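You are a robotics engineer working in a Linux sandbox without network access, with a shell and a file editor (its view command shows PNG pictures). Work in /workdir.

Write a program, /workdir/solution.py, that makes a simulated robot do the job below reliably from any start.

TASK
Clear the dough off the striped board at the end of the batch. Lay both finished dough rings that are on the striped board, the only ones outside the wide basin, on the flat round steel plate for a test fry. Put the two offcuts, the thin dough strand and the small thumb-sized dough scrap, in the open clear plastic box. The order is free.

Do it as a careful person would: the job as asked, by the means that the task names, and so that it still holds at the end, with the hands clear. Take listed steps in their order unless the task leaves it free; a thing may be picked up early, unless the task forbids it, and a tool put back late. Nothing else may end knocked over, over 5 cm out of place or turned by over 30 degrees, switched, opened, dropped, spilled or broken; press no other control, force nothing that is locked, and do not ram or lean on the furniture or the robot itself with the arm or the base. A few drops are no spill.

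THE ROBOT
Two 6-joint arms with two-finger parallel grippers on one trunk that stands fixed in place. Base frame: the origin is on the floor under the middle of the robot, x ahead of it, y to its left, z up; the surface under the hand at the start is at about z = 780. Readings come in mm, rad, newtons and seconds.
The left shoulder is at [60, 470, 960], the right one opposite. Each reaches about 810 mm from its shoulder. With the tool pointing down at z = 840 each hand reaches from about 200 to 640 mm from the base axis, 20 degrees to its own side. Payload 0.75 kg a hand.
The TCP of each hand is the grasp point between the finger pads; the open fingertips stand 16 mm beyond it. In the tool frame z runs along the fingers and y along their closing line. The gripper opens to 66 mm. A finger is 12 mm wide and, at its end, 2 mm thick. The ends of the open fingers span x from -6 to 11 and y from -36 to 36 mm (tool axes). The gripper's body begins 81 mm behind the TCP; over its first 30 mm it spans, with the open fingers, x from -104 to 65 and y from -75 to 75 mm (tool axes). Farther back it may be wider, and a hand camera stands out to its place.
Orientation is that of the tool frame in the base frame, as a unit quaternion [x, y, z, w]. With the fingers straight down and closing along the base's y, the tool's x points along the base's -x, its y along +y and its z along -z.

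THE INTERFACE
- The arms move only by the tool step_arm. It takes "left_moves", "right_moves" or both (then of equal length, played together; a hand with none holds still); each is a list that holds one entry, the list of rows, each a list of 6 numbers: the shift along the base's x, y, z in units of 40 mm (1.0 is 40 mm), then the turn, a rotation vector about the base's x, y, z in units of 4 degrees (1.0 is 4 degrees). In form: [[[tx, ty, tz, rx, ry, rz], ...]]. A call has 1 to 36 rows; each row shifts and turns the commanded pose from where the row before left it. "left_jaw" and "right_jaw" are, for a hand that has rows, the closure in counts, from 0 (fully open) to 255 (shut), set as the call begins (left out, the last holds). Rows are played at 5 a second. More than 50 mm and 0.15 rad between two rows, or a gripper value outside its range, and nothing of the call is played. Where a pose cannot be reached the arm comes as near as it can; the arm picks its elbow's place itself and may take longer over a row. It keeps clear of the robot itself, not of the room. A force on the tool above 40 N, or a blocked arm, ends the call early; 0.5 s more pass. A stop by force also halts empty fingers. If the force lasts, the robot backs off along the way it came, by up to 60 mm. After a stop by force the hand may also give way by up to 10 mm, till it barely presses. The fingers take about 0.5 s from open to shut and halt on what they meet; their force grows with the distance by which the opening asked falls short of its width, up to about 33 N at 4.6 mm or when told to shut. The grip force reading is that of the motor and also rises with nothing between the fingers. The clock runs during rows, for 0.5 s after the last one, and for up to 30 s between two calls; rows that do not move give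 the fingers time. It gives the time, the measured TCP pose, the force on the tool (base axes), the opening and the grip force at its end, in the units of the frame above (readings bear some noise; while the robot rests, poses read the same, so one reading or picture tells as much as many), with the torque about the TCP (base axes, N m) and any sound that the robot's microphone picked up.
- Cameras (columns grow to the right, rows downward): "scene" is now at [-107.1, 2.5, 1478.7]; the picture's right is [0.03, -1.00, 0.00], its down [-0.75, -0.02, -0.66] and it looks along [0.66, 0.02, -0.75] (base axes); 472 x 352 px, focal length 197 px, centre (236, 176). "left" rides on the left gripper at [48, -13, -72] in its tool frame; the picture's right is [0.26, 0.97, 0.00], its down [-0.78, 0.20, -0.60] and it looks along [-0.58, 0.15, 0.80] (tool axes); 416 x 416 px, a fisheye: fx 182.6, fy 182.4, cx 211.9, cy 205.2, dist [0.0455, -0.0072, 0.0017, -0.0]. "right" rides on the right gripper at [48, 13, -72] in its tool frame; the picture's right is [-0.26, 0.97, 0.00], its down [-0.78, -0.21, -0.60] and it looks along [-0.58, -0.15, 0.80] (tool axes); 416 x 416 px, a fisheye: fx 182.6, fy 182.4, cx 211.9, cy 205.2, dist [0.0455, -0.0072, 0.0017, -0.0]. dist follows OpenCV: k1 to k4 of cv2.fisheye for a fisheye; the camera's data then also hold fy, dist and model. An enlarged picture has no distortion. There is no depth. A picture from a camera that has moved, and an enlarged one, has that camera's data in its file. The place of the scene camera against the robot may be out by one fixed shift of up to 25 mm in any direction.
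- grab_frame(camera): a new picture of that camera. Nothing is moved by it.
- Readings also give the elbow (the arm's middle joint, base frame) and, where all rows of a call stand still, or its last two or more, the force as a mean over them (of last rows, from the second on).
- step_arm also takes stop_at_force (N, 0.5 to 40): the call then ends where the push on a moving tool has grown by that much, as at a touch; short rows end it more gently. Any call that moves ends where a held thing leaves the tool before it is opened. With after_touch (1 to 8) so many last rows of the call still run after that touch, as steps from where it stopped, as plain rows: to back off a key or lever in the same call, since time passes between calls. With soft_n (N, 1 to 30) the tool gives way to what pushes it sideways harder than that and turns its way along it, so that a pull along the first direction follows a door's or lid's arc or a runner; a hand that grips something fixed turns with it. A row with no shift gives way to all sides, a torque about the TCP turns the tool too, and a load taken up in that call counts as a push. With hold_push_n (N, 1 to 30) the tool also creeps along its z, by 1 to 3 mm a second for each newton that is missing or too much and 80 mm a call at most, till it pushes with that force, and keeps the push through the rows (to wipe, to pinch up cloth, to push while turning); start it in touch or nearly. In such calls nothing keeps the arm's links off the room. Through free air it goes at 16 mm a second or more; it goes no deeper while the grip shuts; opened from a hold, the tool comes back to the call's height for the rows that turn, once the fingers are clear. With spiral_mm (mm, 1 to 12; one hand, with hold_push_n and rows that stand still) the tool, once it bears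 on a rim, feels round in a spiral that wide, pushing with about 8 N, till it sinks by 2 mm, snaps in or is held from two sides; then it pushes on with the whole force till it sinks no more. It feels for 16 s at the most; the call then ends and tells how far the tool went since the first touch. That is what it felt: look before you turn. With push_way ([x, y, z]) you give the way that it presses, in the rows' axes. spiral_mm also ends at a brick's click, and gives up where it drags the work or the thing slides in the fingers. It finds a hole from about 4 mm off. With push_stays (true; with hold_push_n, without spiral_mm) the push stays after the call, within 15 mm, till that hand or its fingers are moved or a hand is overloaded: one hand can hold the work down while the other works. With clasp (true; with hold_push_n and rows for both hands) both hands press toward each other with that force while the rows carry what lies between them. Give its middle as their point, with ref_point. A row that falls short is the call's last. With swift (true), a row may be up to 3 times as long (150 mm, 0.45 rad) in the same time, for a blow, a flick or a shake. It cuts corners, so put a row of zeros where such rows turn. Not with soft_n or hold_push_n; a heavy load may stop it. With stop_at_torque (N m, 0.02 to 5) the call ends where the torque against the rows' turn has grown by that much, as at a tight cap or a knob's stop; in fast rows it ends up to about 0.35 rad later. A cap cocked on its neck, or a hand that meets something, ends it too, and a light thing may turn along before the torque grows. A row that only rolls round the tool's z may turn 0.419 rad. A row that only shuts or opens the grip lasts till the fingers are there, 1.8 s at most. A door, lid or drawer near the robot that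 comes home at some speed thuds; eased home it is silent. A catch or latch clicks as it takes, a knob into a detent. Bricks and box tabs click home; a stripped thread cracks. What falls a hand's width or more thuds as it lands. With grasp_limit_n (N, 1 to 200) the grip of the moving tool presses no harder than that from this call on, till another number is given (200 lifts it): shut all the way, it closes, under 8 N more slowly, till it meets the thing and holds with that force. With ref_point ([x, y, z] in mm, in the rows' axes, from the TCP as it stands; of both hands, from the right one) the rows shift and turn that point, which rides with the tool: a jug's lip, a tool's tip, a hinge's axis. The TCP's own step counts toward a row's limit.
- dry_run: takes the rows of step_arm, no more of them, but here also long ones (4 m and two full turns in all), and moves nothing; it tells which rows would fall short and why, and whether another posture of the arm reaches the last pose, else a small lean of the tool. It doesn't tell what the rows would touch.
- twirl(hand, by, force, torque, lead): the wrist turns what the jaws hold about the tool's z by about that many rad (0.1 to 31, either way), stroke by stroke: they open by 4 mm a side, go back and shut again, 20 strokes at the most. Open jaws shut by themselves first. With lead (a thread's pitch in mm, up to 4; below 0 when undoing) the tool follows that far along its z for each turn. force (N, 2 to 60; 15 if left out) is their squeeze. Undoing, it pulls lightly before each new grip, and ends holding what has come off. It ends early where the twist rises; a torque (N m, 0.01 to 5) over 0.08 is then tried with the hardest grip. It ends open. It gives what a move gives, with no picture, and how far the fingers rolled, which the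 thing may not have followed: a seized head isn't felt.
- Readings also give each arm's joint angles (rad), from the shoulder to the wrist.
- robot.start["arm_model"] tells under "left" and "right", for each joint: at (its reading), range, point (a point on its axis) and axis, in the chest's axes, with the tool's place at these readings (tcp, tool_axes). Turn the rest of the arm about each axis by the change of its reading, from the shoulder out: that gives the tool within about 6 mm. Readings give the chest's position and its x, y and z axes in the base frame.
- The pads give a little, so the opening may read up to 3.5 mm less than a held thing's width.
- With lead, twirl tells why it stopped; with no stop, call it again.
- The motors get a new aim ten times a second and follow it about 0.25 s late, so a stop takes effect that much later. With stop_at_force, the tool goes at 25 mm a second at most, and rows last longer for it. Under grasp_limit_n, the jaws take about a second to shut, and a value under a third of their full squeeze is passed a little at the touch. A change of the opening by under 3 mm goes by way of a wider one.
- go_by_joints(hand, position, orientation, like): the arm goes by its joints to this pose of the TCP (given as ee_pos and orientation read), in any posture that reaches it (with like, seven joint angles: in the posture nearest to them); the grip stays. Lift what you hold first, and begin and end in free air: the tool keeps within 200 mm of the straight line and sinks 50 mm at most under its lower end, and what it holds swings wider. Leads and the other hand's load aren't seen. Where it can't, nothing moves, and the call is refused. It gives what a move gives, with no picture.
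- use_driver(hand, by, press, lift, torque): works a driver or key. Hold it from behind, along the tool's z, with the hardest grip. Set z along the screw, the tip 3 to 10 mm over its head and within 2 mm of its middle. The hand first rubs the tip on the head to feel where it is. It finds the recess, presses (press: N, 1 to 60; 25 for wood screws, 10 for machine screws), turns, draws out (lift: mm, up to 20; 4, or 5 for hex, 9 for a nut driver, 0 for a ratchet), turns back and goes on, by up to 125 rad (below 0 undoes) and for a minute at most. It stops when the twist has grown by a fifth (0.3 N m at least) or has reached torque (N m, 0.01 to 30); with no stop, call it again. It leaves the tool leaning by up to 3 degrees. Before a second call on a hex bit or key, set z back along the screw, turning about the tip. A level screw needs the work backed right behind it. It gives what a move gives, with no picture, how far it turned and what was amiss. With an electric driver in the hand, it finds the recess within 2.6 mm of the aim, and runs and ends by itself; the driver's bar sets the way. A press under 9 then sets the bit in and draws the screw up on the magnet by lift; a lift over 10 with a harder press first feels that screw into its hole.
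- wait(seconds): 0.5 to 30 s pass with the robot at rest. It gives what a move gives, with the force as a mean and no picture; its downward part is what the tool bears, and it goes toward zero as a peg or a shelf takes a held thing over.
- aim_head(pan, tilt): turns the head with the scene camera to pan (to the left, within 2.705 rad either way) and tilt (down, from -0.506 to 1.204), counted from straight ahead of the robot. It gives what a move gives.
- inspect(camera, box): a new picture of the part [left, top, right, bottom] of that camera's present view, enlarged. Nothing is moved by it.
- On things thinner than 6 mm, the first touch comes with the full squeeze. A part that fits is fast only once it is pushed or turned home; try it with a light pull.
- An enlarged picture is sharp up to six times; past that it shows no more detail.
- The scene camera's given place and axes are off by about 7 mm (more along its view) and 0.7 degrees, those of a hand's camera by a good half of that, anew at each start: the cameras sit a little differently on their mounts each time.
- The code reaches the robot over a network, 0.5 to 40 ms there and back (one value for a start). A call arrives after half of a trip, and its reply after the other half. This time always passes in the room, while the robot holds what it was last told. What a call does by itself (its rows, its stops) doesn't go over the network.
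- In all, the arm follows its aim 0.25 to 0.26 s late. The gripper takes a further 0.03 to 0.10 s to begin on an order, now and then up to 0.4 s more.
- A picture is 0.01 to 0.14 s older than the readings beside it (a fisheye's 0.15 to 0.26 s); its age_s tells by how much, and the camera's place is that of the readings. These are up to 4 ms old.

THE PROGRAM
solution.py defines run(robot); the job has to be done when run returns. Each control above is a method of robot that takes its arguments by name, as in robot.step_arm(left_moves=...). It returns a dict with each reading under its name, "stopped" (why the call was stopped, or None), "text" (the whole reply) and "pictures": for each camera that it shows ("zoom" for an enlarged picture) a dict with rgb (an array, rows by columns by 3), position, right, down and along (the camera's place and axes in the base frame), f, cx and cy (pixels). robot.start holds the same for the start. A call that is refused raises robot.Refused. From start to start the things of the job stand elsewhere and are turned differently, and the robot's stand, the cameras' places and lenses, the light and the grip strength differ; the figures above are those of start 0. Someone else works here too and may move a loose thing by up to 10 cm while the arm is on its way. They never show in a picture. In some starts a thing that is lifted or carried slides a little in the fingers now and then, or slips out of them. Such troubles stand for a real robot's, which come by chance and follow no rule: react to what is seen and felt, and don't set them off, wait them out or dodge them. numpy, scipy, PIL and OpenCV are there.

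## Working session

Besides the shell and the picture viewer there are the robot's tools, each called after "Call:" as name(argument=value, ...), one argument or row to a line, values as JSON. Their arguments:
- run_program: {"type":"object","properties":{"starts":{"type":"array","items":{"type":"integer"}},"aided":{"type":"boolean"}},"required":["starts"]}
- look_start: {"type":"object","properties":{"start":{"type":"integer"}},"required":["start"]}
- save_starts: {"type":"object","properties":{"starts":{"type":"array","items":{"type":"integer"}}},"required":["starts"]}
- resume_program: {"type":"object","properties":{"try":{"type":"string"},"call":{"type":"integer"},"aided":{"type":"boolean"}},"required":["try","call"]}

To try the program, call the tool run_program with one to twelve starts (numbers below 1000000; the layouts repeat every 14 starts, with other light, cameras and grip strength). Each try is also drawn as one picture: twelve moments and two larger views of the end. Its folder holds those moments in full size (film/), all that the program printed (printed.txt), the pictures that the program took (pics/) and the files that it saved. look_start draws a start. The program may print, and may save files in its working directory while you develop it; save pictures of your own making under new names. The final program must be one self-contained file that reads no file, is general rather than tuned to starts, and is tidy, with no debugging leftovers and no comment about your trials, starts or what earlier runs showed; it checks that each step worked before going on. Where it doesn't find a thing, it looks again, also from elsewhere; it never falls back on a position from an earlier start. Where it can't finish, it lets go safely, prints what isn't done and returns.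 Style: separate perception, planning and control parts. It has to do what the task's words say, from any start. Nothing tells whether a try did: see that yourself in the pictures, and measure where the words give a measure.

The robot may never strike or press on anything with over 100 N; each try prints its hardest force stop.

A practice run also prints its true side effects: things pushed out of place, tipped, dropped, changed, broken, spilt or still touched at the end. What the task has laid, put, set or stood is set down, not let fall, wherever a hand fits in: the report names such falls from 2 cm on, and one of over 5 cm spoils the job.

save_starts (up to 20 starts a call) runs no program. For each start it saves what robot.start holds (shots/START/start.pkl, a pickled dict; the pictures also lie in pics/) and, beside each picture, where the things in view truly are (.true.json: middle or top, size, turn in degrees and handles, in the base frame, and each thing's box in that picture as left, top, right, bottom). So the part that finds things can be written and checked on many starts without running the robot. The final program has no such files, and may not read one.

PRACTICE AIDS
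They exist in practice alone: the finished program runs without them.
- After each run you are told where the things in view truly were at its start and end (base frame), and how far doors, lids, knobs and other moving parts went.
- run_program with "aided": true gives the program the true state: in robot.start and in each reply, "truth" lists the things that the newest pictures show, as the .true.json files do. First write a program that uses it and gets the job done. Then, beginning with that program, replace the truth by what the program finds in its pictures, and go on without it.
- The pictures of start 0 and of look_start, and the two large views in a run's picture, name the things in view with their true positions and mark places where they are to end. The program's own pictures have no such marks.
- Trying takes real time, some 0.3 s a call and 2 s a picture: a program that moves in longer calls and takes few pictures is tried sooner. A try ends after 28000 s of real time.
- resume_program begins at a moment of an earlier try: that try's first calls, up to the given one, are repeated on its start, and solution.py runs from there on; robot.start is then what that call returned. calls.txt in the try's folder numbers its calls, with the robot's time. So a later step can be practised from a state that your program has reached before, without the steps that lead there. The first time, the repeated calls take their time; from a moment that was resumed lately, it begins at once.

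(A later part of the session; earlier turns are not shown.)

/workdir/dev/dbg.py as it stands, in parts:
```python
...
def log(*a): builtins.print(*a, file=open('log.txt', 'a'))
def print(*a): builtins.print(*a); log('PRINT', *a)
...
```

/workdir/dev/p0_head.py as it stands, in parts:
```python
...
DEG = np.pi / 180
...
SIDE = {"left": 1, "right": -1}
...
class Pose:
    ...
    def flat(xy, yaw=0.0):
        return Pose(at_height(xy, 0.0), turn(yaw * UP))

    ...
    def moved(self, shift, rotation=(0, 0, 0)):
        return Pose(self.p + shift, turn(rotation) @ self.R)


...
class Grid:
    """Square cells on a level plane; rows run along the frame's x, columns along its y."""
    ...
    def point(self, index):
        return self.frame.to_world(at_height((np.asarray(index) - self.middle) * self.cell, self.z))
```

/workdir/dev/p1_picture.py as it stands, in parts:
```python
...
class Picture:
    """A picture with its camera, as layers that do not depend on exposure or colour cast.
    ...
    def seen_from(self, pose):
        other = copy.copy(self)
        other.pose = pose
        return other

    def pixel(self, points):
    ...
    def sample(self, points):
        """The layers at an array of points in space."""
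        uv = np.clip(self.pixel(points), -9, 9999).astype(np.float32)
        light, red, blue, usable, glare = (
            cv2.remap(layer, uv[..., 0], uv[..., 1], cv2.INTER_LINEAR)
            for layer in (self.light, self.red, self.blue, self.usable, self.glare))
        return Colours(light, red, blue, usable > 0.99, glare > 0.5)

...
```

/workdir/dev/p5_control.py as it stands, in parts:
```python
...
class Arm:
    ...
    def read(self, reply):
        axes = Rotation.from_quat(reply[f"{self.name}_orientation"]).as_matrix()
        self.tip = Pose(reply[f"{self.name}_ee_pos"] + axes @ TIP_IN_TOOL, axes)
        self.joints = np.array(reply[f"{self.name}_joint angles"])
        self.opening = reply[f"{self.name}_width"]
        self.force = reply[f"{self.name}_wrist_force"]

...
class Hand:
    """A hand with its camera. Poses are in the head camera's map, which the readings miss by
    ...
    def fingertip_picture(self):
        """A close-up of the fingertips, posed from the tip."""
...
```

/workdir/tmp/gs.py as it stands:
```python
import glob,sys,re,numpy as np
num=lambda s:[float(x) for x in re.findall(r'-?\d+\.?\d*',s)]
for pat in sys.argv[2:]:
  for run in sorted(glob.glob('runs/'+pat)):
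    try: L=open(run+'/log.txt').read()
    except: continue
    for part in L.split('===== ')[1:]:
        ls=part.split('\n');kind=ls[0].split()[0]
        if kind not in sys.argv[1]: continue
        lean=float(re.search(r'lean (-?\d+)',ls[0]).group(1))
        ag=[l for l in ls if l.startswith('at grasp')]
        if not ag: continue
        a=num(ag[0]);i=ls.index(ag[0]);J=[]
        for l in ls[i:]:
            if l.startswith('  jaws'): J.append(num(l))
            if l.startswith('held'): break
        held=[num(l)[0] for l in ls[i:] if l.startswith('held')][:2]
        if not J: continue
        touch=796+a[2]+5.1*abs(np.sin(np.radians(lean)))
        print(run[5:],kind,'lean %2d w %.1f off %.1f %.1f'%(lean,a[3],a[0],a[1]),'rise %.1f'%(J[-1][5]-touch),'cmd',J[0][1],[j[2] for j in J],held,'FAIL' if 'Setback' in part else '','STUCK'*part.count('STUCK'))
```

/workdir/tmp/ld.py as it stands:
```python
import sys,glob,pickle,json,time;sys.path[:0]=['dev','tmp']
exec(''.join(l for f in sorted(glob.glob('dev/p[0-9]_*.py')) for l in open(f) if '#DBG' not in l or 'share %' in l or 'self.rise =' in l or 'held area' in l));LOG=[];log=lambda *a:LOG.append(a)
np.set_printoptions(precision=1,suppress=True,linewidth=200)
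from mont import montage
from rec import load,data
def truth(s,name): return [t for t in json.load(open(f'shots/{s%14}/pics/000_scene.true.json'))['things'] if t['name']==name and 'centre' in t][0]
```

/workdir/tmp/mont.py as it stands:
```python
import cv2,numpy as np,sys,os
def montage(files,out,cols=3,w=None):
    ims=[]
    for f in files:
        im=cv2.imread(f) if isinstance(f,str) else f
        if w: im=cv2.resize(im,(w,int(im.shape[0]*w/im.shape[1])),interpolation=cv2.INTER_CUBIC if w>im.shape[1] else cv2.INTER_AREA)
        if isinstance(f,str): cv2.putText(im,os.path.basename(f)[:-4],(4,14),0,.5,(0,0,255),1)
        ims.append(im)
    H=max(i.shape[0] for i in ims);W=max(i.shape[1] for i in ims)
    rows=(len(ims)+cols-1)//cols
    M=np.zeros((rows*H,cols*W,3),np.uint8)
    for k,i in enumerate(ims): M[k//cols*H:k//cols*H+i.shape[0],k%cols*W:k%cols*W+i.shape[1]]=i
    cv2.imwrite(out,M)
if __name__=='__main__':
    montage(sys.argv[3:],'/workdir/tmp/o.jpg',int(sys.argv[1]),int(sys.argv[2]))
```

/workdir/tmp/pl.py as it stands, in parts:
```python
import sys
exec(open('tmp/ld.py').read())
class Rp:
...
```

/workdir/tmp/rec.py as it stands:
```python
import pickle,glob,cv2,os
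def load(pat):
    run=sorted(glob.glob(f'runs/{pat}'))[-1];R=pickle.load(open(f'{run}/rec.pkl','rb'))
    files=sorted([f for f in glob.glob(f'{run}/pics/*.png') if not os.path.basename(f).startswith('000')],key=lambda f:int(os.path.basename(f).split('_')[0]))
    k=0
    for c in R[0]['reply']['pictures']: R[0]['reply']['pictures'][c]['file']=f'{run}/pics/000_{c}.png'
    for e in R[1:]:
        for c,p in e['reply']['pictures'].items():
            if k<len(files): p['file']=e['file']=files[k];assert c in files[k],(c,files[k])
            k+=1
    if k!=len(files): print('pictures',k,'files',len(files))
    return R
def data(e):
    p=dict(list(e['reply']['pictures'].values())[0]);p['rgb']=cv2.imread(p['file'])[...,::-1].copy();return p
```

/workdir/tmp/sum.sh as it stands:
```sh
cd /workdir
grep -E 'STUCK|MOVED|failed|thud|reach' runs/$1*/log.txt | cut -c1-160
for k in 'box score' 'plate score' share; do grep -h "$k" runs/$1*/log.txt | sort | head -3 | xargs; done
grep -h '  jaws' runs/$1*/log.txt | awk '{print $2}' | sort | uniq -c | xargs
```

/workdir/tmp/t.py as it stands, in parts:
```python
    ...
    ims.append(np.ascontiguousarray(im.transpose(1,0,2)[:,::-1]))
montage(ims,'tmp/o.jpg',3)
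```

Call:
run_program(
  starts=[311,312,316,6,497,459,218,313],
)

```text
start 311: the program ran to its end; ended at 207 s after 171 calls; force stops 0; side effects: none; picture: runs/043_start311/film.png
truly, at the start (base frame, mm): dough ring middle [510.0, 60.0, 798.0]; steel plate top [350.0, 220.0, 784.0], turned -90.0 degrees; dough ring middle [430.0, 60.0, 798.0]; dough strand middle [491.0, -90.0, 798.0]; food box middle [287.0, -195.0, 810.0], turned -104.0 degrees; dough scrap middle [448.0, -171.0, 804.0]; steel plate middle [350.0, 220.0, 792.0], turned -90.0 degrees; striped board middle [490.0, -57.0, 788.0], turned -90.0 degrees; pail lid middle [550.0, 470.0, 1048.0], turned -90.0 degrees; white pail middle [550.0, 470.0, 916.0], turned -90.0 degrees; pail handle middle [486.0, 552.0, 982.0], turned to -0.0 degrees (shut 0.0, open 200.0); dough lump middle [730.0, -162.0, 812.0]
truly, at the end (base frame, mm): dough ring middle [323.0, 227.0, 786.0]; steel plate top [350.0, 220.0, 784.0], turned -90.0 degrees; dough ring middle [383.0, 222.0, 786.0]; dough strand middle [280.0, -215.0, 787.0]; food box middle [287.0, -195.0, 810.0], turned -104.0 degrees; dough scrap middle [295.0, -180.0, 793.0]; pail lid middle [550.0, 470.0, 1048.0], turned -90.0 degrees; pail handle middle [486.0, 552.0, 982.0], turned to -0.0 degrees (shut 0.0, open 200.0); steel plate middle [350.0, 220.0, 792.0], turned -90.0 degrees; lid middle [350.0, -520.0, 798.0], turned -90.0 degrees; white pail middle [550.0, 470.0, 916.0], turned -90.0 degrees; hanging ring middle [487.0, 105.0, 785.0], turned to -0.4 degrees (shut -1.0, open 100.0)
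truly, parts that move: pail handle turns from 0 (shut) to 200 (open) degrees: -0 at the start, -0 to -0 on the way, -0 at the end; hanging ring turns from -1 (shut) to 100 (open) degrees: -0.4 at the start, -0.4 to -0.4 on the way, -0.4 at the end

start 312: the program ran to its end; ended at 214 s after 183 calls; force stops 0; side effects: none; picture: runs/043_start312/film.png
truly, at the start (base frame, mm): steel plate top [350.0, 220.0, 784.0], turned -90.0 degrees; dough ring middle [430.0, 60.0, 798.0]; dough strand middle [491.0, -90.0, 798.0]; food box middle [264.0, -160.0, 810.0], turned 109.0 degrees; dough scrap middle [448.0, -171.0, 804.0]; steel plate middle [350.0, 220.0, 792.0], turned -90.0 degrees; pail lid middle [551.0, 469.0, 1048.0], turned -90.0 degrees; striped board middle [490.0, -57.0, 788.0], turned -90.0 degrees; white pail middle [551.0, 469.0, 916.0], turned -90.0 degrees; pail handle middle [486.0, 552.0, 982.0], turned to -0.0 degrees (shut 0.0, open 200.0); small steel dish middle [724.0, 350.0, 869.0], turned -90.0 degrees; small steel tin lid middle [723.0, 354.0, 846.0], turned -90.0 degrees; small steel tin middle [723.0, 354.0, 815.0], turned -90.0 degrees
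truly, at the end (base frame, mm): dough ring middle [327.0, 224.0, 786.0]; steel plate top [350.0, 220.0, 784.0], turned -90.0 degrees; dough ring middle [379.0, 211.0, 786.0]; dough strand middle [272.0, -193.0, 786.0]; food box middle [264.0, -160.0, 810.0], turned 109.0 degrees; dough scrap middle [258.0, -145.0, 793.0]; pail lid middle [551.0, 469.0, 1048.0], turned -90.0 degrees; pail handle middle [486.0, 552.0, 982.0], turned to -0.0 degrees (shut 0.0, open 200.0); steel plate middle [350.0, 220.0, 792.0], turned -90.0 degrees; lid middle [350.0, -520.0, 798.0], turned -90.0 degrees; white pail middle [551.0, 469.0, 916.0], turned -90.0 degrees; bottle cap middle [290.0, 750.0, 1028.0], turned -90.0 degrees; hanging ring middle [487.0, 105.0, 785.0], turned to -0.4 degrees (shut -1.0, open 100.0)
truly, parts that move: pail handle turns from 0 (shut) to 200 (open) degrees: -0 at the start, -0 to -0 on the way, -0 at the end; hanging ring turns from -1 (shut) to 100 (open) degrees: -0.4 at the start, -0.4 to -0.4 on the way, -0.4 at the end

start 316: the program ran to its end; ended at 240 s after 208 calls; force stops 0; side effects: none; picture: runs/043_start316/film.png
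truly, at the start (base frame, mm): steel plate top [350.0, 220.0, 784.0], turned -90.0 degrees; dough ring middle [430.0, 60.0, 798.0]; dough strand middle [491.0, -90.0, 798.0]; food box middle [264.0, -142.0, 810.0], turned -86.0 degrees; dough scrap middle [448.0, -171.0, 804.0]; steel plate middle [350.0, 220.0, 792.0], turned -90.0 degrees; striped board middle [490.0, -57.0, 788.0], turned -90.0 degrees; pail lid middle [551.0, 469.0, 1048.0], turned -90.0 degrees; white pail middle [551.0, 469.0, 916.0], turned -90.0 degrees; pail handle middle [486.0, 552.0, 982.0], turned to -0.0 degrees (shut 0.0, open 200.0)
truly, at the end (base frame, mm): dough ring middle [321.0, 227.0, 786.0]; steel plate top [350.0, 220.0, 784.0], turned -90.0 degrees; dough ring middle [371.0, 207.0, 786.0]; dough strand middle [270.0, -133.0, 787.0]; food box middle [263.0, -140.0, 810.0], turned -87.0 degrees; dough scrap middle [246.0, -135.0, 789.0]; pail lid middle [551.0, 469.0, 1048.0], turned -90.0 degrees; pail handle middle [486.0, 552.0, 982.0], turned to -0.0 degrees (shut 0.0, open 200.0); steel plate middle [350.0, 220.0, 792.0], turned -90.0 degrees; lid middle [350.0, -520.0, 798.0], turned -90.0 degrees; white pail middle [551.0, 469.0, 916.0], turned -90.0 degrees; hanging ring middle [487.0, 105.0, 785.0], turned to -0.4 degrees (shut -1.0, open 100.0)
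truly, parts that move: pail handle turns from 0 (shut) to 200 (open) degrees: -0 at the start, -0 to -0 on the way, -0 at the end; hanging ring turns from -1 (shut) to 100 (open) degrees: -0.4 at the start, -0.4 to -0.4 on the way, -0.4 at the end

start 6: the program ran to its end; ended at 235 s after 192 calls; force stops 0; side effects: none; picture: runs/043_start6/film.png
truly, at the start (base frame, mm): steel plate top [350.0, 220.0, 784.0], turned -90.0 degrees; dough strand middle [491.0, -90.0, 798.0]; food box middle [264.0, -194.0, 810.0], turned -84.0 degrees; dough scrap middle [448.0, -171.0, 804.0]; steel plate middle [350.0, 220.0, 792.0], turned -90.0 degrees; striped board middle [490.0, -57.0, 788.0], turned -90.0 degrees; pail lid middle [550.0, 470.0, 1048.0], turned -90.0 degrees; white pail middle [550.0, 470.0, 916.0], turned -90.0 degrees; pail handle middle [486.0, 552.0, 982.0], turned to -0.0 degrees (shut 0.0, open 200.0)
truly, at the end (base frame, mm): dough ring middle [312.0, 210.0, 786.0]; steel plate top [349.0, 219.0, 784.0], turned -90.0 degrees; dough ring middle [348.0, 201.0, 788.0]; dough strand middle [271.0, -211.0, 787.0]; food box middle [264.0, -194.0, 810.0], turned -84.0 degrees; dough scrap middle [268.0, -175.0, 793.0]; pail lid middle [550.0, 470.0, 1048.0], turned -90.0 degrees; pail handle middle [486.0, 552.0, 982.0], turned to -0.0 degrees (shut 0.0, open 200.0); steel plate middle [349.0, 219.0, 792.0], turned -90.0 degrees; lid middle [350.0, -520.0, 798.0], turned -90.0 degrees; white pail middle [550.0, 470.0, 916.0], turned -90.0 degrees; hanging ring middle [487.0, 105.0, 785.0], turned to -0.4 degrees (shut -1.0, open 100.0)
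truly, parts that move: pail handle turns from 0 (shut) to 200 (open) degrees: -0 at the start, -0 to -0 on the way, -0 at the end; hanging ring turns from -1 (shut) to 100 (open) degrees: -0.4 at the start, -0.4 to -0.4 on the way, -0.4 at the end

start 497: the program ran to its end; ended at 225 s after 195 calls; force stops 0; side effects: none; picture: runs/043_start497/film.png
truly, at the start (base frame, mm): dough ring middle [510.0, 60.0, 798.0]; steel plate top [350.0, 220.0, 784.0], turned -90.0 degrees; dough strand middle [491.0, -90.0, 798.0]; food box middle [276.0, -220.0, 810.0], turned -109.0 degrees; dough scrap middle [448.0, -171.0, 804.0]; steel plate middle [350.0, 220.0, 792.0], turned -90.0 degrees; striped board middle [490.0, -57.0, 788.0], turned -90.0 degrees; pail lid middle [551.0, 469.0, 1048.0], turned -90.0 degrees; white pail middle [551.0, 469.0, 916.0], turned -90.0 degrees; pail handle middle [486.0, 552.0, 982.0], turned to -0.0 degrees (shut 0.0, open 200.0)
truly, at the end (base frame, mm): dough ring middle [320.0, 224.0, 786.0]; steel plate top [350.0, 220.0, 784.0], turned -90.0 degrees; dough ring middle [368.0, 198.0, 786.0]; dough strand middle [271.0, -237.0, 787.0]; food box middle [278.0, -215.0, 810.0], turned -108.0 degrees; dough scrap middle [289.0, -201.0, 793.0]; pail lid middle [551.0, 469.0, 1048.0], turned -90.0 degrees; pail handle middle [486.0, 552.0, 982.0], turned to -0.0 degrees (shut 0.0, open 200.0); steel plate middle [350.0, 220.0, 792.0], turned -90.0 degrees; lid middle [350.0, -520.0, 798.0], turned -90.0 degrees; white pail middle [551.0, 469.0, 916.0], turned -90.0 degrees; hanging ring middle [487.0, 104.0, 785.0], turned to -0.4 degrees (shut -1.0, open 100.0)
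truly, parts that move: pail handle turns from 0 (shut) to 200 (open) degrees: -0 at the start, -0 to -0 on the way, -0 at the end; hanging ring turns from -1 (shut) to 100 (open) degrees: -0.4 at the start, -0.4 to -0.4 on the way, -0.4 at the end

start 459: the program ran to its end; ended at 217 s after 188 calls; force stops 0; side effects: none; picture: runs/043_start459/film.png
truly, at the start (base frame, mm): steel plate top [400.0, 170.0, 784.0], turned -90.0 degrees; dough ring middle [480.0, 10.0, 798.0]; dough strand middle [541.0, -140.0, 798.0]; food box middle [319.0, -33.0, 810.0], turned -174.0 degrees; dough scrap middle [498.0, -221.0, 804.0]; steel plate middle [400.0, 170.0, 792.0], turned -90.0 degrees; pail lid middle [601.0, 419.0, 1048.0], turned -90.0 degrees; white pail middle [601.0, 419.0, 916.0], turned -90.0 degrees; pail handle middle [536.0, 502.0, 982.0], turned to -0.0 degrees (shut 0.0, open 200.0); striped board middle [540.0, -107.0, 788.0], turned -90.0 degrees
truly, at the end (base frame, mm): dough ring middle [383.0, 178.0, 786.0]; steel plate top [400.0, 171.0, 784.0], turned -90.0 degrees; dough ring middle [430.0, 145.0, 786.0]; dough strand middle [304.0, -35.0, 787.0]; food box middle [317.0, -32.0, 810.0], turned -174.0 degrees; dough scrap middle [341.0, -33.0, 792.0]; pail lid middle [601.0, 419.0, 1048.0], turned -90.0 degrees; steel plate middle [400.0, 171.0, 792.0], turned -90.0 degrees; bottle cap middle [340.0, 700.0, 1028.0], turned -90.0 degrees; white pail middle [601.0, 419.0, 916.0], turned -90.0 degrees; lid middle [400.0, -570.0, 798.0], turned -90.0 degrees; green water bottle middle [340.0, 700.0, 907.0], turned -90.0 degrees
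truly, parts that move: pail handle turns from 0 (shut) to 200 (open) degrees: -0 at the start, -0 to -0 on the way, -0 at the end; hanging ring turns from -1 (shut) to 100 (open) degrees: -0.4 at the start, -0.4 to -0.4 on the way, -0.4 at the end

start 218: the program ran to its end; ended at 263 s after 226 calls; force stops 0; side effects: none; picture: runs/043_start218/film.png
truly, at the start (base frame, mm): dough ring middle [510.0, 60.0, 798.0]; steel plate top [350.0, 220.0, 784.0], turned -90.0 degrees; dough ring middle [430.0, 60.0, 798.0]; dough strand middle [491.0, -90.0, 798.0]; food box middle [264.0, -142.0, 810.0], turned -86.0 degrees; dough scrap middle [448.0, -171.0, 804.0]; pail lid middle [550.0, 470.0, 1048.0], turned -90.0 degrees; white pail middle [550.0, 470.0, 916.0], turned -90.0 degrees; pail handle middle [486.0, 552.0, 982.0], turned to -0.0 degrees (shut 0.0, open 200.0); steel plate middle [350.0, 220.0, 792.0], turned -90.0 degrees; striped board middle [490.0, -57.0, 788.0], turned -90.0 degrees; hanging ring middle [487.0, 105.0, 785.0], turned to -0.4 degrees (shut -1.0, open 100.0); small steel dish middle [724.0, 350.0, 869.0], turned -90.0 degrees; small steel tin lid middle [723.0, 355.0, 846.0], turned -90.0 degrees; small steel tin middle [723.0, 355.0, 815.0], turned -90.0 degrees
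truly, at the end (base frame, mm): dough ring middle [318.0, 233.0, 786.0]; steel plate top [349.0, 220.0, 784.0], turned -90.0 degrees; dough ring middle [365.0, 203.0, 786.0]; dough strand middle [258.0, -161.0, 786.0]; food box middle [264.0, -142.0, 810.0], turned -86.0 degrees; dough scrap middle [264.0, -125.0, 792.0]; pail lid middle [550.0, 470.0, 1048.0], turned -90.0 degrees; pail handle middle [486.0, 552.0, 982.0], turned to -0.0 degrees (shut 0.0, open 200.0); steel plate middle [349.0, 220.0, 792.0], turned -90.0 degrees; lid middle [350.0, -520.0, 798.0], turned -90.0 degrees; white pail middle [550.0, 470.0, 916.0], turned -90.0 degrees; hanging ring middle [486.0, 105.0, 785.0], turned to -0.4 degrees (shut -1.0, open 100.0)
truly, parts that move: pail handle turns from 0 (shut) to 200 (open) degrees: -0 at the start, -0 to -0 on the way, -0 at the end; hanging ring turns from -1 (shut) to 100 (open) degrees: -0.4 at the start, -0.4 to -0.4 on the way, -0.4 at the end
Setback: the ring is not in the fingers
Setback: the ring is not in the fingers

start 313: the program ran to its end; ended at 220 s after 185 calls; force stops 0; side effects: none; picture: runs/043_start313/film.png
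truly, at the start (base frame, mm): dough ring middle [560.0, 60.0, 798.0]; steel plate top [400.0, 220.0, 784.0], turned -90.0 degrees; dough ring middle [480.0, 60.0, 798.0]; dough strand middle [541.0, -90.0, 798.0]; food box middle [362.0, -204.0, 810.0], turned -89.0 degrees; dough scrap middle [498.0, -171.0, 804.0]; steel plate middle [400.0, 220.0, 792.0], turned -90.0 degrees; striped board middle [540.0, -57.0, 788.0], turned -90.0 degrees; pail lid middle [601.0, 469.0, 1048.0], turned -90.0 degrees
truly, at the end (base frame, mm): dough ring middle [378.0, 230.0, 786.0]; steel plate top [400.0, 220.0, 784.0], turned -90.0 degrees; dough ring middle [430.0, 212.0, 786.0]; dough strand middle [357.0, -223.0, 788.0]; food box middle [362.0, -204.0, 810.0], turned -89.0 degrees; dough scrap middle [367.0, -187.0, 793.0]; steel plate middle [400.0, 220.0, 792.0], turned -90.0 degrees; pail lid middle [601.0, 469.0, 1048.0], turned -90.0 degrees; lid middle [400.0, -520.0, 798.0], turned -90.0 degrees; white pail middle [601.0, 469.0, 916.0], turned -90.0 degrees; bottle cap middle [340.0, 750.0, 1028.0], turned -90.0 degrees
truly, parts that move: pail handle turns from 0 (shut) to 200 (open) degrees: -0 at the start, -0 to -0 on the way, -0 at the end; hanging ring turns from -1 (shut) to 100 (open) degrees: -0.4 at the start, -0.4 to -0.4 on the way, -0.4 at the end
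```

```bash
cd /workdir && python tmp/gs.py ring,strand,scrap '043*' | cut -c1-130 | sed 's/043_start//' | sort -k2,2 -s; bash tmp/sum.sh 043 | tail -4
```

```text
218 ring lean 17 w 22.0 off -1.7 -1.9 rise -0.3 cmd 17.6 [17.7] [10.0, 0.0] FAIL 
218 ring lean 23 w 25.7 off 3.1 0.9 rise 0.3 cmd 20.6 [21.2] [0.0, 0.0] FAIL 
218 ring lean 19 w 23.5 off 0.6 0.1 rise -0.1 cmd 18.8 [18.6] [129.25, 114.5]  
218 ring lean  0 w 24.3 off 0.1 -0.4 rise 0.3 cmd 19.5 [19.4] [179.75, 158.25]  
311 ring lean 17 w 22.1 off 2.2 -0.5 rise -0.7 cmd 17.7 [18.0] [151.0, 143.5]  
311 ring lean  1 w 24.2 off 2.1 1.3 rise -0.3 cmd 19.3 [21.4, 20.7, 19.6] [176.5, 155.75]  
312 ring lean 16 w 22.0 off -0.9 0.1 rise 0.1 cmd 17.6 [17.1] [177.5, 155.25]  
312 ring lean  2 w 24.9 off 0.5 -0.7 rise -0.2 cmd 19.9 [17.7, 19.7] [180.5, 162.5]  
313 ring lean 28 w 22.7 off 0.0 0.4 rise -0.4 cmd 18.1 [18.2] [140.0, 129.75]  
313 ring lean 10 w 24.8 off 0.7 -0.4 rise -0.3 cmd 19.8 [20.1] [156.25, 143.75]  
316 ring lean 15 w 22.2 off 0.7 -0.4 rise 0.2 cmd 17.7 [18.0] [161.5, 152.5]  
316 ring lean  1 w 24.2 off 0.4 -0.8 rise 0.2 cmd 19.4 [21.8, 21.8, 19.7] [175.0, 159.0]  
459 ring lean 31 w 21.9 off -1.4 -0.5 rise -0.0 cmd 17.6 [17.5] [125.75, 94.25]  
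459 ring lean 19 w 24.6 off 0.5 -0.6 rise -0.1 cmd 19.7 [19.1] [150.25, 129.5]  
497 ring lean 14 w 22.5 off 3.1 -0.9 rise -0.0 cmd 18.0 [18.1] [149.75, 127.75]  
497 ring lean  1 w 24.2 off -0.3 1.0 rise 0.7 cmd 19.3 [19.0] [174.25, 160.75]  
6 ring lean 19 w 22.6 off -1.6 -2.0 rise -0.4 cmd 18.1 [18.4] [164.75, 152.25]  
6 ring lean  2 w 24.8 off -1.7 -1.1 rise 0.0 cmd 19.9 [20.2] [183.5, 159.5]  STUCK
218 scrap lean  0 w 22.7 off -0.5 -1.3 rise 0.0 cmd 17.0 [17.4] [312.25, 322.0]  
311 scrap lean  0 w 21.3 off 0.0 -0.4 rise 0.3 cmd 15.9 [16.2] [300.0, 341.5]  
312 scrap lean  0 w 22.1 off -0.0 -0.6 rise -0.2 cmd 16.6 [15.9] [319.75, 309.75]  
313 scrap lean  0 w 23.4 off -0.9 1.2 rise 0.2 cmd 17.6 [17.3] [310.0, 341.0]  
316 scrap lean  0 w 21.2 off -1.6 0.4 rise 0.3 cmd 15.9 [19.2, 15.8] [295.25, 324.25]  STUCK
459 scrap lean  0 w 24.7 off 0.7 1.8 rise 0.2 cmd 18.5 [18.6] [345.0, 344.75]  
497 scrap lean  0 w 21.1 off -0.8 -1.8 rise 0.4 cmd 15.8 [15.5] [302.5, 330.5]  
6 scrap lean  0 w 21.7 off -1.8 -3.0 rise 0.1 cmd 16.3 [16.5] [305.5, 302.25]  
218 strand lean  6 w 6.1 off -0.5 -0.2 rise 0.3 cmd 2.1 [2.3] [117.25, 99.5]  
311 strand lean 10 w 5.6 off -0.4 0.1 rise 0.3 cmd 2.0 [1.5] [39.0, 25.0]  
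312 strand lean  8 w 5.7 off -0.0 -0.1 rise 0.4 cmd 2.0 [1.4] [90.0, 75.5]  STUCK
313 strand lean 22 w 5.5 off 1.2 0.2 rise 0.4 cmd 1.9 [1.7] [68.75, 59.5]  STUCK
316 strand lean  7 w 6.0 off -0.3 -1.7 rise 0.1 cmd 2.1 [1.4] [88.5, 76.5]  STUCKSTUCK
459 strand lean 17 w 5.9 off -2.0 0.5 rise -0.2 cmd 2.1 [2.1] [67.25, 70.0]  STUCK
497 strand lean 15 w 5.8 off 0.1 -0.3 rise -0.4 cmd 2.0 [1.4] [64.0, 59.0]  STUCKSTUCK
6 strand lean  8 w 6.1 off 1.5 2.0 rise -0.0 cmd 2.1 [1.0, 1.4] [142.0, 76.5]  STUCK
box score 0.60 box score 0.64 box score 0.67
plate score 0.76 plate score 0.77 plate score 0.78
share 0.69 123 share 0.76 173 share 0.77 128
2 14 100 200 39 7
```

```bash
cd /workdir && cat > tmp/end.py <<'E'
# last plate and box close-ups of each run
exec(open('tmp/ld.py').read())
ims=[]
for run in sorted(glob.glob('runs/'+sys.argv[1])):
    Z=sorted(glob.glob(run+'/pics/*_zoom.png'),key=lambda f:int(f.split('/')[-1].split('_')[0]))[-2:]
    row=[]
    for f in Z:
        im=cv2.imread(f);h,w=im.shape[:2];row.append(cv2.resize(im[h//2-h//5:h//2+h//5,w//2-w//5:w//2+w//5],(200,150)))
    im=np.hstack(row);cv2.putText(im,run.split('start')[1],(4,14),0,.5,(0,0,255),1);ims.append(im)
montage(ims,'tmp/o.jpg',3)
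E
python tmp/end.py '043*'
```

```text
(no output)
```

View /workdir/tmp/o.jpg

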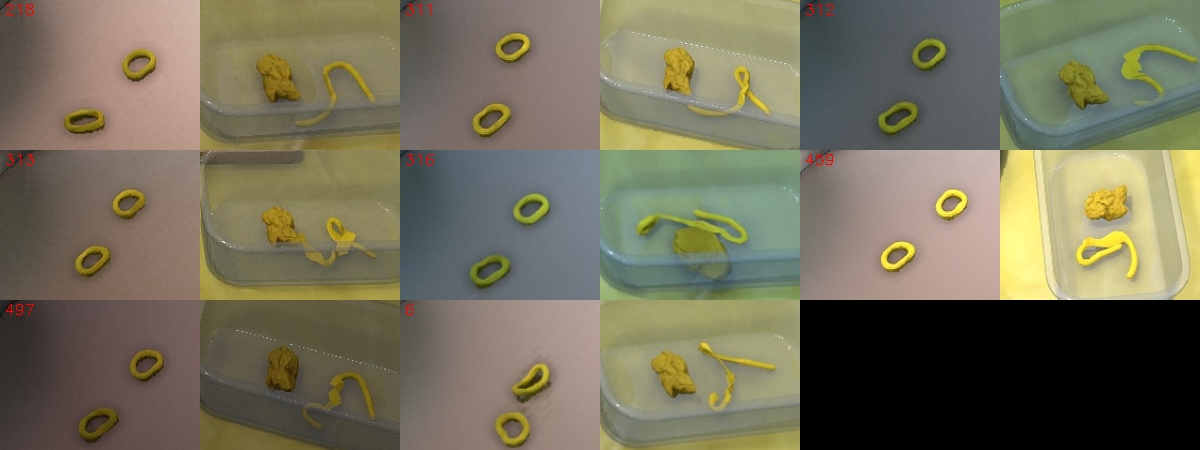

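```bash
cd /workdir && cat tmp/stuck.py; python tmp/stuck.py '043*'
```

```text
exec(open('tmp/ld.py').read())
ims=[]
for run in sorted(glob.glob('runs/'+sys.argv[1])):
    L=open(f'{run}/log.txt').read().split('STUCK')
    if len(L)>1: R=load(run[5:])
    for part in L[:-1]:
        ids=[int(l.split()[1]) for l in part.split('\n') if l.startswith('  pic')][-2:]
        print(run,ids,[l for l in part.split('\n') if l.startswith('held')][-2:])
        for i in ids:
            im=cv2.imread(R[i]['file']);cv2.putText(im,f"{run[14:]}:{i}",(4,28),0,1,(0,0,255),2);ims.append(im)
if ims: montage(ims,'tmp/o.jpg',6,240)
runs/043_start312 [126, 128] ['held area 66.0', 'held area 41.0']
runs/043_start313 [125, 127] ['held area 47.0', 'held area 85.5']
runs/043_start316 [127, 129] ['held area 81.0', 'held area 103.0']
runs/043_start316 [140, 142] ['held area 30.0', 'held area 20.25']
runs/043_start316 [185, 187] ['held area 17.5', 'held area 36.0']
runs/043_start459 [127, 129] ['held area 31.75', 'held area 39.5']
runs/043_start497 [128, 130] ['held area 34.0', 'held area 26.0']
runs/043_start497 [141, 143] ['held area 81.0', 'held area 52.75']
runs/043_start6 [90, 92] ['held area 46.0', 'held area 44.0']
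runs/043_start6 [135, 137] ['held area 49.0', 'held area 39.0']
```

View /workdir/tmp/o.jpg

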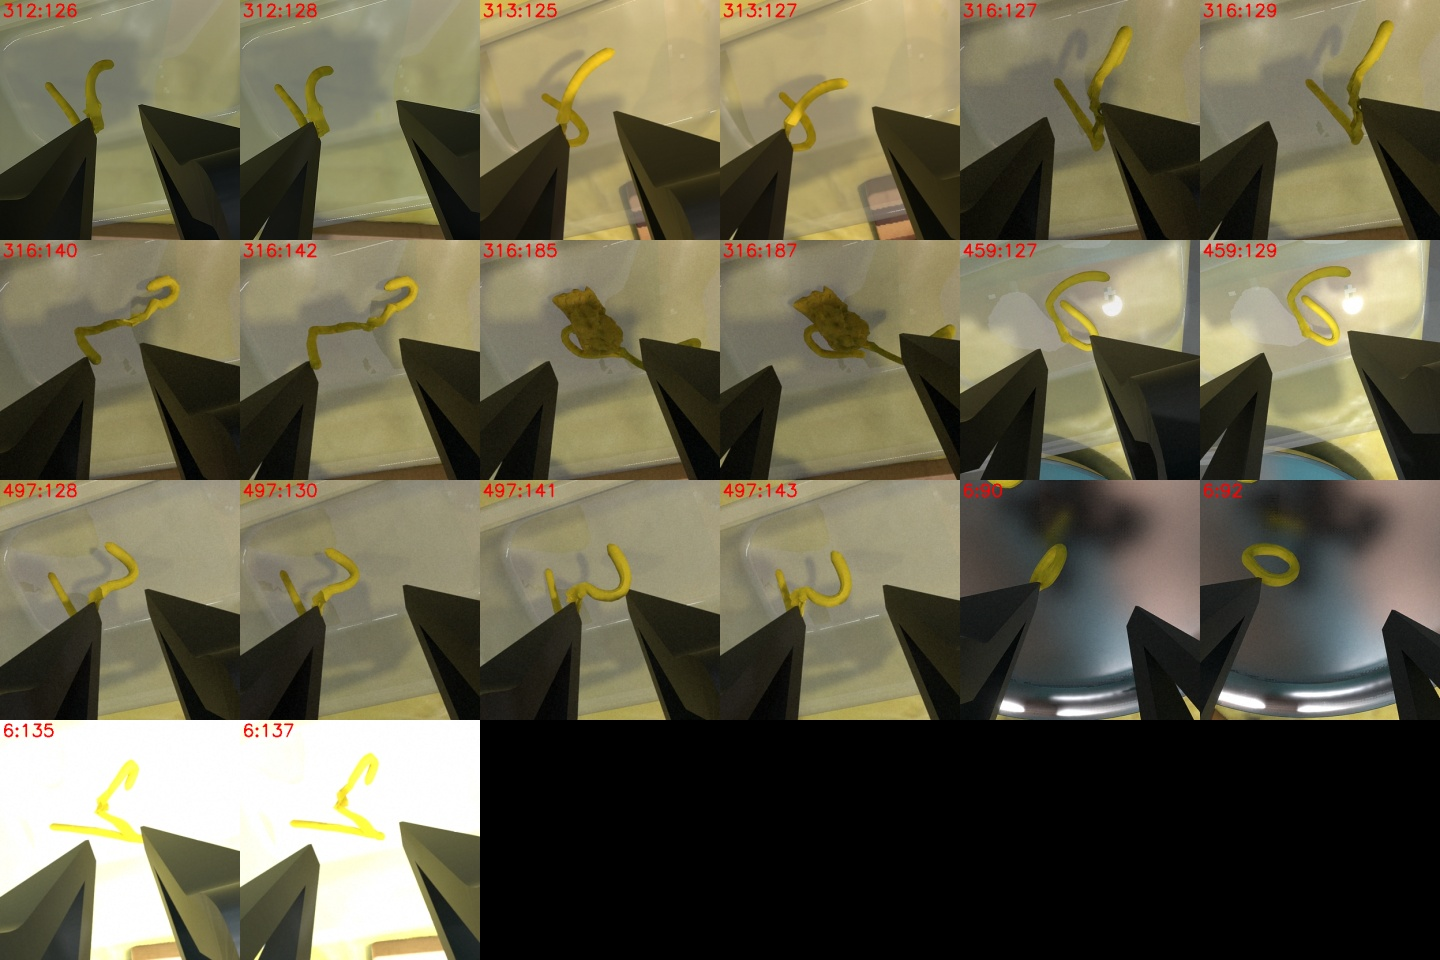

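```bash
cd /workdir && cat > tmp/cl.py <<'E'
exec(open('tmp/ld.py').read())
import re
class Rb:
    def __init__(s,R): s.start=dict(R[0]['reply']);s.start['pictures']={c:dict(p,rgb=cv2.imread(p['file'])[...,::-1]) for c,p in R[0]['reply']['pictures'].items()}
    def inspect(s,**k): return {'pictures':{'zoom':data(s.e)}}
def isd(seen): return seen.usable & (np.abs(seen.red - 0.03) < 0.22) & (seen.blue < -0.37)
for run in sorted(glob.glob('runs/04[13]*'))+sorted(glob.glob('runs/033*')):
    R=load(run[5:]);rb=Rb(R);H={n:Hand(rb,n) for n in SIDE};L=open(run+'/log.txt').read()
    for n,h in H.items():
        h.tint=Picture(data([e for e in R[1:] if e['name']=='grab_frame' and e['kw']['camera']==n][0])).tint
        c=[l for l in L.split('\n') if l.startswith('calib '+n) and 'None' not in l][-1];v=np.array([float(x) for x in re.findall(r'-?\d+\.?\d*',c)])
        h.mount=h.mount.moved(v[:3],v[3:]*DEG)
    for i in range(20,len(R)-2):
        if R[i]['tag']=='hold' and R[i+2]['tag']=='hold' and any('jaw' in k for k in R[i+1]['kw']):
            h=H[R[i]['kw']['camera']];P=[];T=[];O=[]
            for j in (i,i+2): h.arm.read(R[j-1]['reply']);rb.e=R[j];P.append(h.fingertip_picture());T.append(h.arm.tip);O.append(h.arm.opening)
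            ends=lambda o:np.concatenate([Grid(Pose.flat([-3, side * o / 2]), [13, 5], -1, 0.5).points for side in (-1, 1)])
            a=isd(P[0].sample(ends(O[0])));b=isd(P[1].sample(ends(O[0])))
            W=[p.seen_from(t@p.pose) for p,t in zip(P,T)]
            c=isd(W[1].sample(W[0].point(P[0].pixel(ends(O[0])),T[0].p[2]-36)))
            d=isd(P[1].sample(ends(O[1])))
            f=lambda m,k=2:(a&~ndimage.binary_dilation(m,iterations=k)).sum()/4
            print(run[5:],i,'a %3.0f'%(a.sum()/4),'plain %3.0f'%f(b),'comp %3.0f'%f(c),'comp4 %3.0f'%f(c,4),'follow %3.0f'%f(d),'second %3.0f'%(d.sum()/4),T[1].p-T[0].p)
E
python tmp/cl.py; grep -n -B12 -A8 -m1 'at grasp' runs/043_start218/log.txt | cut -c1-150 | grep -v share
```

```text
041_start312 125 a  46 plain   4 comp   0 comp4   0 follow  46 second   0 [0.5 0.9 2.3]
041_start312 160 a  37 plain  10 comp   0 comp4   0 follow  37 second   4 [0.9 0.5 2.8]
041_start312 175 a  58 plain   6 comp   0 comp4   0 follow  58 second   6 [0.2 0.5 1.9]
041_start312 206 a  24 plain   4 comp   0 comp4   0 follow  24 second  21 [ 0.2 -0.   2.9]
041_start313 126 a  11 plain   0 comp   0 comp4   0 follow  11 second   0 [0.1 0.5 0.9]
041_start313 164 a  30 plain   0 comp   0 comp4   0 follow  21 second  16 [-0.1  0.6  0.4]
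041_start316 154 a  46 plain   2 comp   0 comp4   0 follow  46 second   0 [0.7 0.9 3. ]
041_start316 184 a  22 plain   0 comp   0 comp4   0 follow  22 second  46 [0.2 0.5 1.8]
041_start316 241 a  25 plain   2 comp   0 comp4   0 follow  25 second  40 [0.7 0.2 2.6]
041_start407 128 a  55 plain   0 comp   0 comp4   0 follow  55 second   7 [0.5 0.3 0.8]
041_start407 163 a  52 plain   0 comp   0 comp4   0 follow  42 second  15 [0.6 0.6 1.5]
041_start453 156 a  18 plain   1 comp   0 comp4   0 follow  18 second   0 [ 0.8 -0.   0.4]
041_start453 192 a  20 plain   0 comp   0 comp4   0 follow   8 second  32 [ 0.4 -0.1  1.1]
041_start459 125 a  61 plain  16 comp   0 comp4   0 follow  59 second   8 [0.5 0.4 3.4]
041_start459 138 a  81 plain  12 comp   0 comp4   0 follow  76 second  29 [0.4 0.9 4.1]
041_start459 147 a  57 plain   0 comp   0 comp4   0 follow  55 second  30 [0.  0.1 0.5]
041_start459 182 a  19 plain   2 comp   0 comp4   0 follow  12 second  47 [ 0.4 -0.2  2.6]
041_start459 245 a  20 plain   0 comp   0 comp4   0 follow  20 second  64 [0.6 0.5 1.7]
041_start459 285 a   6 plain   0 comp   0 comp4   0 follow   4 second  32 [ 0.  -0.2  1. ]
041_start496 127 a  55 plain   0 comp   0 comp4   0 follow  33 second  68 [ 0.2 -0.1  0.6]
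041_start496 163 a  47 plain   0 comp   0 comp4   0 follow  47 second   0 [0.6 0.3 0.5]
041_start497 123 a  16 plain   9 comp   0 comp4   0 follow  16 second   0 [1.8 1.1 4.8]
041_start497 137 a  16 plain   0 comp   0 comp4   0 follow  16 second   0 [0.2 0.5 1.7]
041_start497 264 a  53 plain   0 comp   0 comp4   0 follow  41 second  11 [0.4 0.2 0.9]
041_start497 303 a  26 plain   0 comp   0 comp4   0 follow   4 second  41 [0.6 1.  0.9]
043_start218 181 a  24 plain   1 comp   0 comp4   0 follow  24 second   0 [0.8 0.6 1.3]
043_start218 216 a  13 plain   0 comp   0 comp4   0 follow   6 second  19 [0.4 0.3 0.8]
043_start311 126 a  22 plain   0 comp   0 comp4   0 follow  22 second   0 [-0.9  0.3  0.3]
043_start312 126 a  66 plain  58 comp  58 comp4  50 follow   0 second  82 [0.3 0.6 0.5]
043_start312 139 a  25 plain   0 comp   0 comp4   0 follow   7 second  28 [0.3 0.3 0.8]
043_start313 125 a  48 plain  12 comp  10 comp4   2 follow   3 second  40 [0.2 0.4 1. ]
043_start313 139 a  30 plain   0 comp   0 comp4   0 follow  28 second   0 [0.4 0.7 0.8]
043_start313 175 a  10 plain   0 comp   0 comp4   0 follow   0 second  30 [-0.3  1.4  2.1]
043_start316 127 a  81 plain  52 comp  51 comp4  44 follow   0 second  85 [0.1 1.1 1.3]
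043_start316 140 a  30 plain  30 comp  30 comp4  30 follow   2 second  31 [ 0.2 -0.   0.5]
043_start316 148 a  38 plain   0 comp   0 comp4   0 follow  22 second  10 [0.3 0.5 0.5]
043_start316 185 a  18 plain  18 comp  18 comp4  16 follow   1 second  14 [0.3 0.3 0.7]
043_start316 198 a  59 plain   0 comp   0 comp4   0 follow  22 second  37 [-0.2  0.5  0.8]
043_start459 127 a  31 plain  10 comp   0 comp4   0 follow  26 second  14 [0.6 0.8 3.2]
043_start459 141 a  38 plain   2 comp   1 comp4   0 follow  38 second   0 [0.3 0.5 2.3]
043_start459 178 a   9 plain   0 comp   0 comp4   0 follow   4 second  33 [0.6 0.7 1.6]
043_start497 128 a  34 plain  19 comp  13 comp4   8 follow   2 second  32 [1.  0.8 1.2]
043_start497 141 a  81 plain  48 comp  47 comp4  40 follow  42 second  51 [0.5 0.6 1. ]
043_start497 150 a  28 plain   0 comp   0 comp4   0 follow  28 second   0 [-0.1  0.   0. ]
043_start497 185 a  15 plain   2 comp   0 comp4   0 follow  15 second  24 [0.2 1.6 2.6]
043_start6 90 a  44 plain   5 comp  10 comp4   5 follow   7 second  44 [ 1. -1.  2.]
043_start6 135 a  48 plain   7 comp   0 comp4   0 follow  48 second   0 [ 1.5 -0.5  1.2]
043_start6 147 a  50 plain   0 comp   0 comp4   0 follow  50 second  19 [0.2 0.2 0.6]
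043_start6 182 a  20 plain   0 comp   0 comp4   0 follow  18 second  24 [0.3 0.5 0.5]
033_start218 131 a  21 plain   0 comp   0 comp4   0 follow  12 second  22 [0.1 0.9 0.9]
033_start218 135 a  29 plain   0 comp   0 comp4   0 follow  29 second   4 [ 0.1 -0.2  1. ]
033_start218 173 a  10 plain   1 comp   0 comp4   0 follow  10 second  15 [0.7 1.1 1.2]
033_start257 131 a  81 plain  18 comp  23 comp4  12 follow  74 second  10 [0.1 0.6 0.9]
033_start257 174 a  40 plain   0 comp   0 comp4   0 follow  39 second  11 [0.4 0.8 1.2]
033_start310 138 a  16 plain   0 comp   0 comp4   0 follow  12 second  50 [0.5 0.3 1.1]
033_start310 142 a  10 plain   0 comp   0 comp4   0 follow  10 second   0 [0.8 0.1 1.8]
033_start310 180 a  12 plain   0 comp   0 comp4   0 follow   9 second  20 [0.6 0.9 1.1]
033_start311 97 a   8 plain   0 comp   0 comp4   0 follow   8 second   0 [ 0.2 -0.3  1.2]
033_start311 134 a 103 plain  78 comp  80 comp4  70 follow  42 second  85 [0.5 0.6 1.4]
033_start311 141 a   7 plain   0 comp   0 comp4   0 follow   5 second  38 [0.5 0.7 1.8]
033_start311 177 a  85 plain   0 comp   0 comp4   0 follow  64 second  34 [0.9 1.3 1.7]
033_start313 131 a  36 plain  29 comp  27 comp4  24 follow   3 second  34 [0.2 0.1 1.1]
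033_start313 138 a  44 plain  39 comp  38 comp4  30 follow   6 second  34 [0.4 0.2 0.6]
033_start313 145 a  48 plain  41 comp  38 comp4  33 follow  10 second  36 [0.3 0.8 0.3]
033_start313 151 a  56 plain  45 comp  49 comp4  34 follow  12 second  38 [ 0.7 -0.7  0.7]
033_start313 157 a  59 plain  50 comp  50 comp4  40 follow  16 second  38 [-0.1  0.1  0.4]
033_start313 163 a  59 plain  48 comp  48 comp4  39 follow  15 second  39 [0.  0.  0.2]
033_start313 223 a  24 plain   0 comp   0 comp4   0 follow   2 second  50 [0.2 0.2 0.6]
033_start314 93 a  14 plain   0 comp   0 comp4   0 follow  14 second   0 [ 0.4 -0.3  1.6]
033_start314 132 a  16 plain   0 comp   0 comp4   0 follow   7 second  41 [0.4 0.4 0.5]
033_start314 136 a  16 plain   1 comp   0 comp4   0 follow  16 second   0 [0.7 1.1 1.3]
033_start315 132 a  27 plain   0 comp   0 comp4   0 follow  18 second  20 [0.2 0.6 0.7]
033_start315 136 a  13 plain   0 comp   0 comp4   0 follow  13 second   0 [0.2 0.2 1. ]
033_start315 174 a  19 plain   0 comp   0 comp4   0 follow   5 second  46 [0.6 1.  0.8]
45-locate [510.1  41.8 813. ] shift [ -2.2 -21.5  -1. ] twist [ 4.6 -0.8  0.2] level -0.5
46-seen [-0.1 -0.1  0. ] width 22.0 310
47-  mv l 2 [512.3  62.9 804.2] err [-2.7 -1.1 -0.8] [ 0.   0.3 -0.1] sl [1.1 0.5] F [0.2, 1.0, 5.1] w 38.9
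48-  mv l 1 [509.6  61.8 801.5] err [-0.3  0.2 -1.5] [ 0.1  0.2 -0. ] sl [1.1 0.5] F [-2.8, 4.1, 4.3] w 38.9
49-  touch 1.7 0.0
50-  mv l 1 [509.3  62.  798. ] err [0.1 0.1 1. ] [ 0.1 -0.1  0. ] sl [1.1 0.5] F [-7.5, 7.0, 5.3] w 38.9
51-  touch 0.7 1.0
52-  mv l 1 [509.5  62.1 797. ] err [ 0.5 -0.9  2.1] [-0.3 -0.2 -0. ] sl [1.1 0.5] F [5.5, -5.3, 7.6] w 38.9
53-  touch 0.9 3.1
54-  mv l 1 [510.   61.3 797.1] err [ 0.6 -0.3  1.9] [-0.1 -0.2  0. ] sl [1.1 0.5] F [9.3, -7.4, 9.4] w 39.1
55-  touch 0.8 5.0
56:at grasp [-1.7 -1.9  0.8] width 22.0
57-  mv l 1 [510.6  61.  799.8] err [-0.8  0.7 -0.7] [ 0.2  0.3 -0.2] sl [0.8 0.3] F [-8.2, 6.9, 2.4] w 38.9
58-  lift 0.1
59-  jaws 7 17.6 17.7 [506.7  41.4 798. ] [-11.9, 10.6, 1.4]
60-  mv l 4 [508.9  62.9 831.2] err [ 2.4 -2.1 -1.8] [-0.2 -0.1 -0.1] sl [-1.1 -0.5] F [2.2, -1.5, -8.9] w 17.7
61-  pic 35 ['zoom'] hold
62-held area 10.0
63-  mv l 22 [324.9 231.3 831.2] err [ 2.   0.6 12.7] [-1.1 -0.4  0.4] sl [-1.1  0.5] F [12.3, -11.6, -3.9] w 17.7
64-  pic 37 ['zoom'] hold
```

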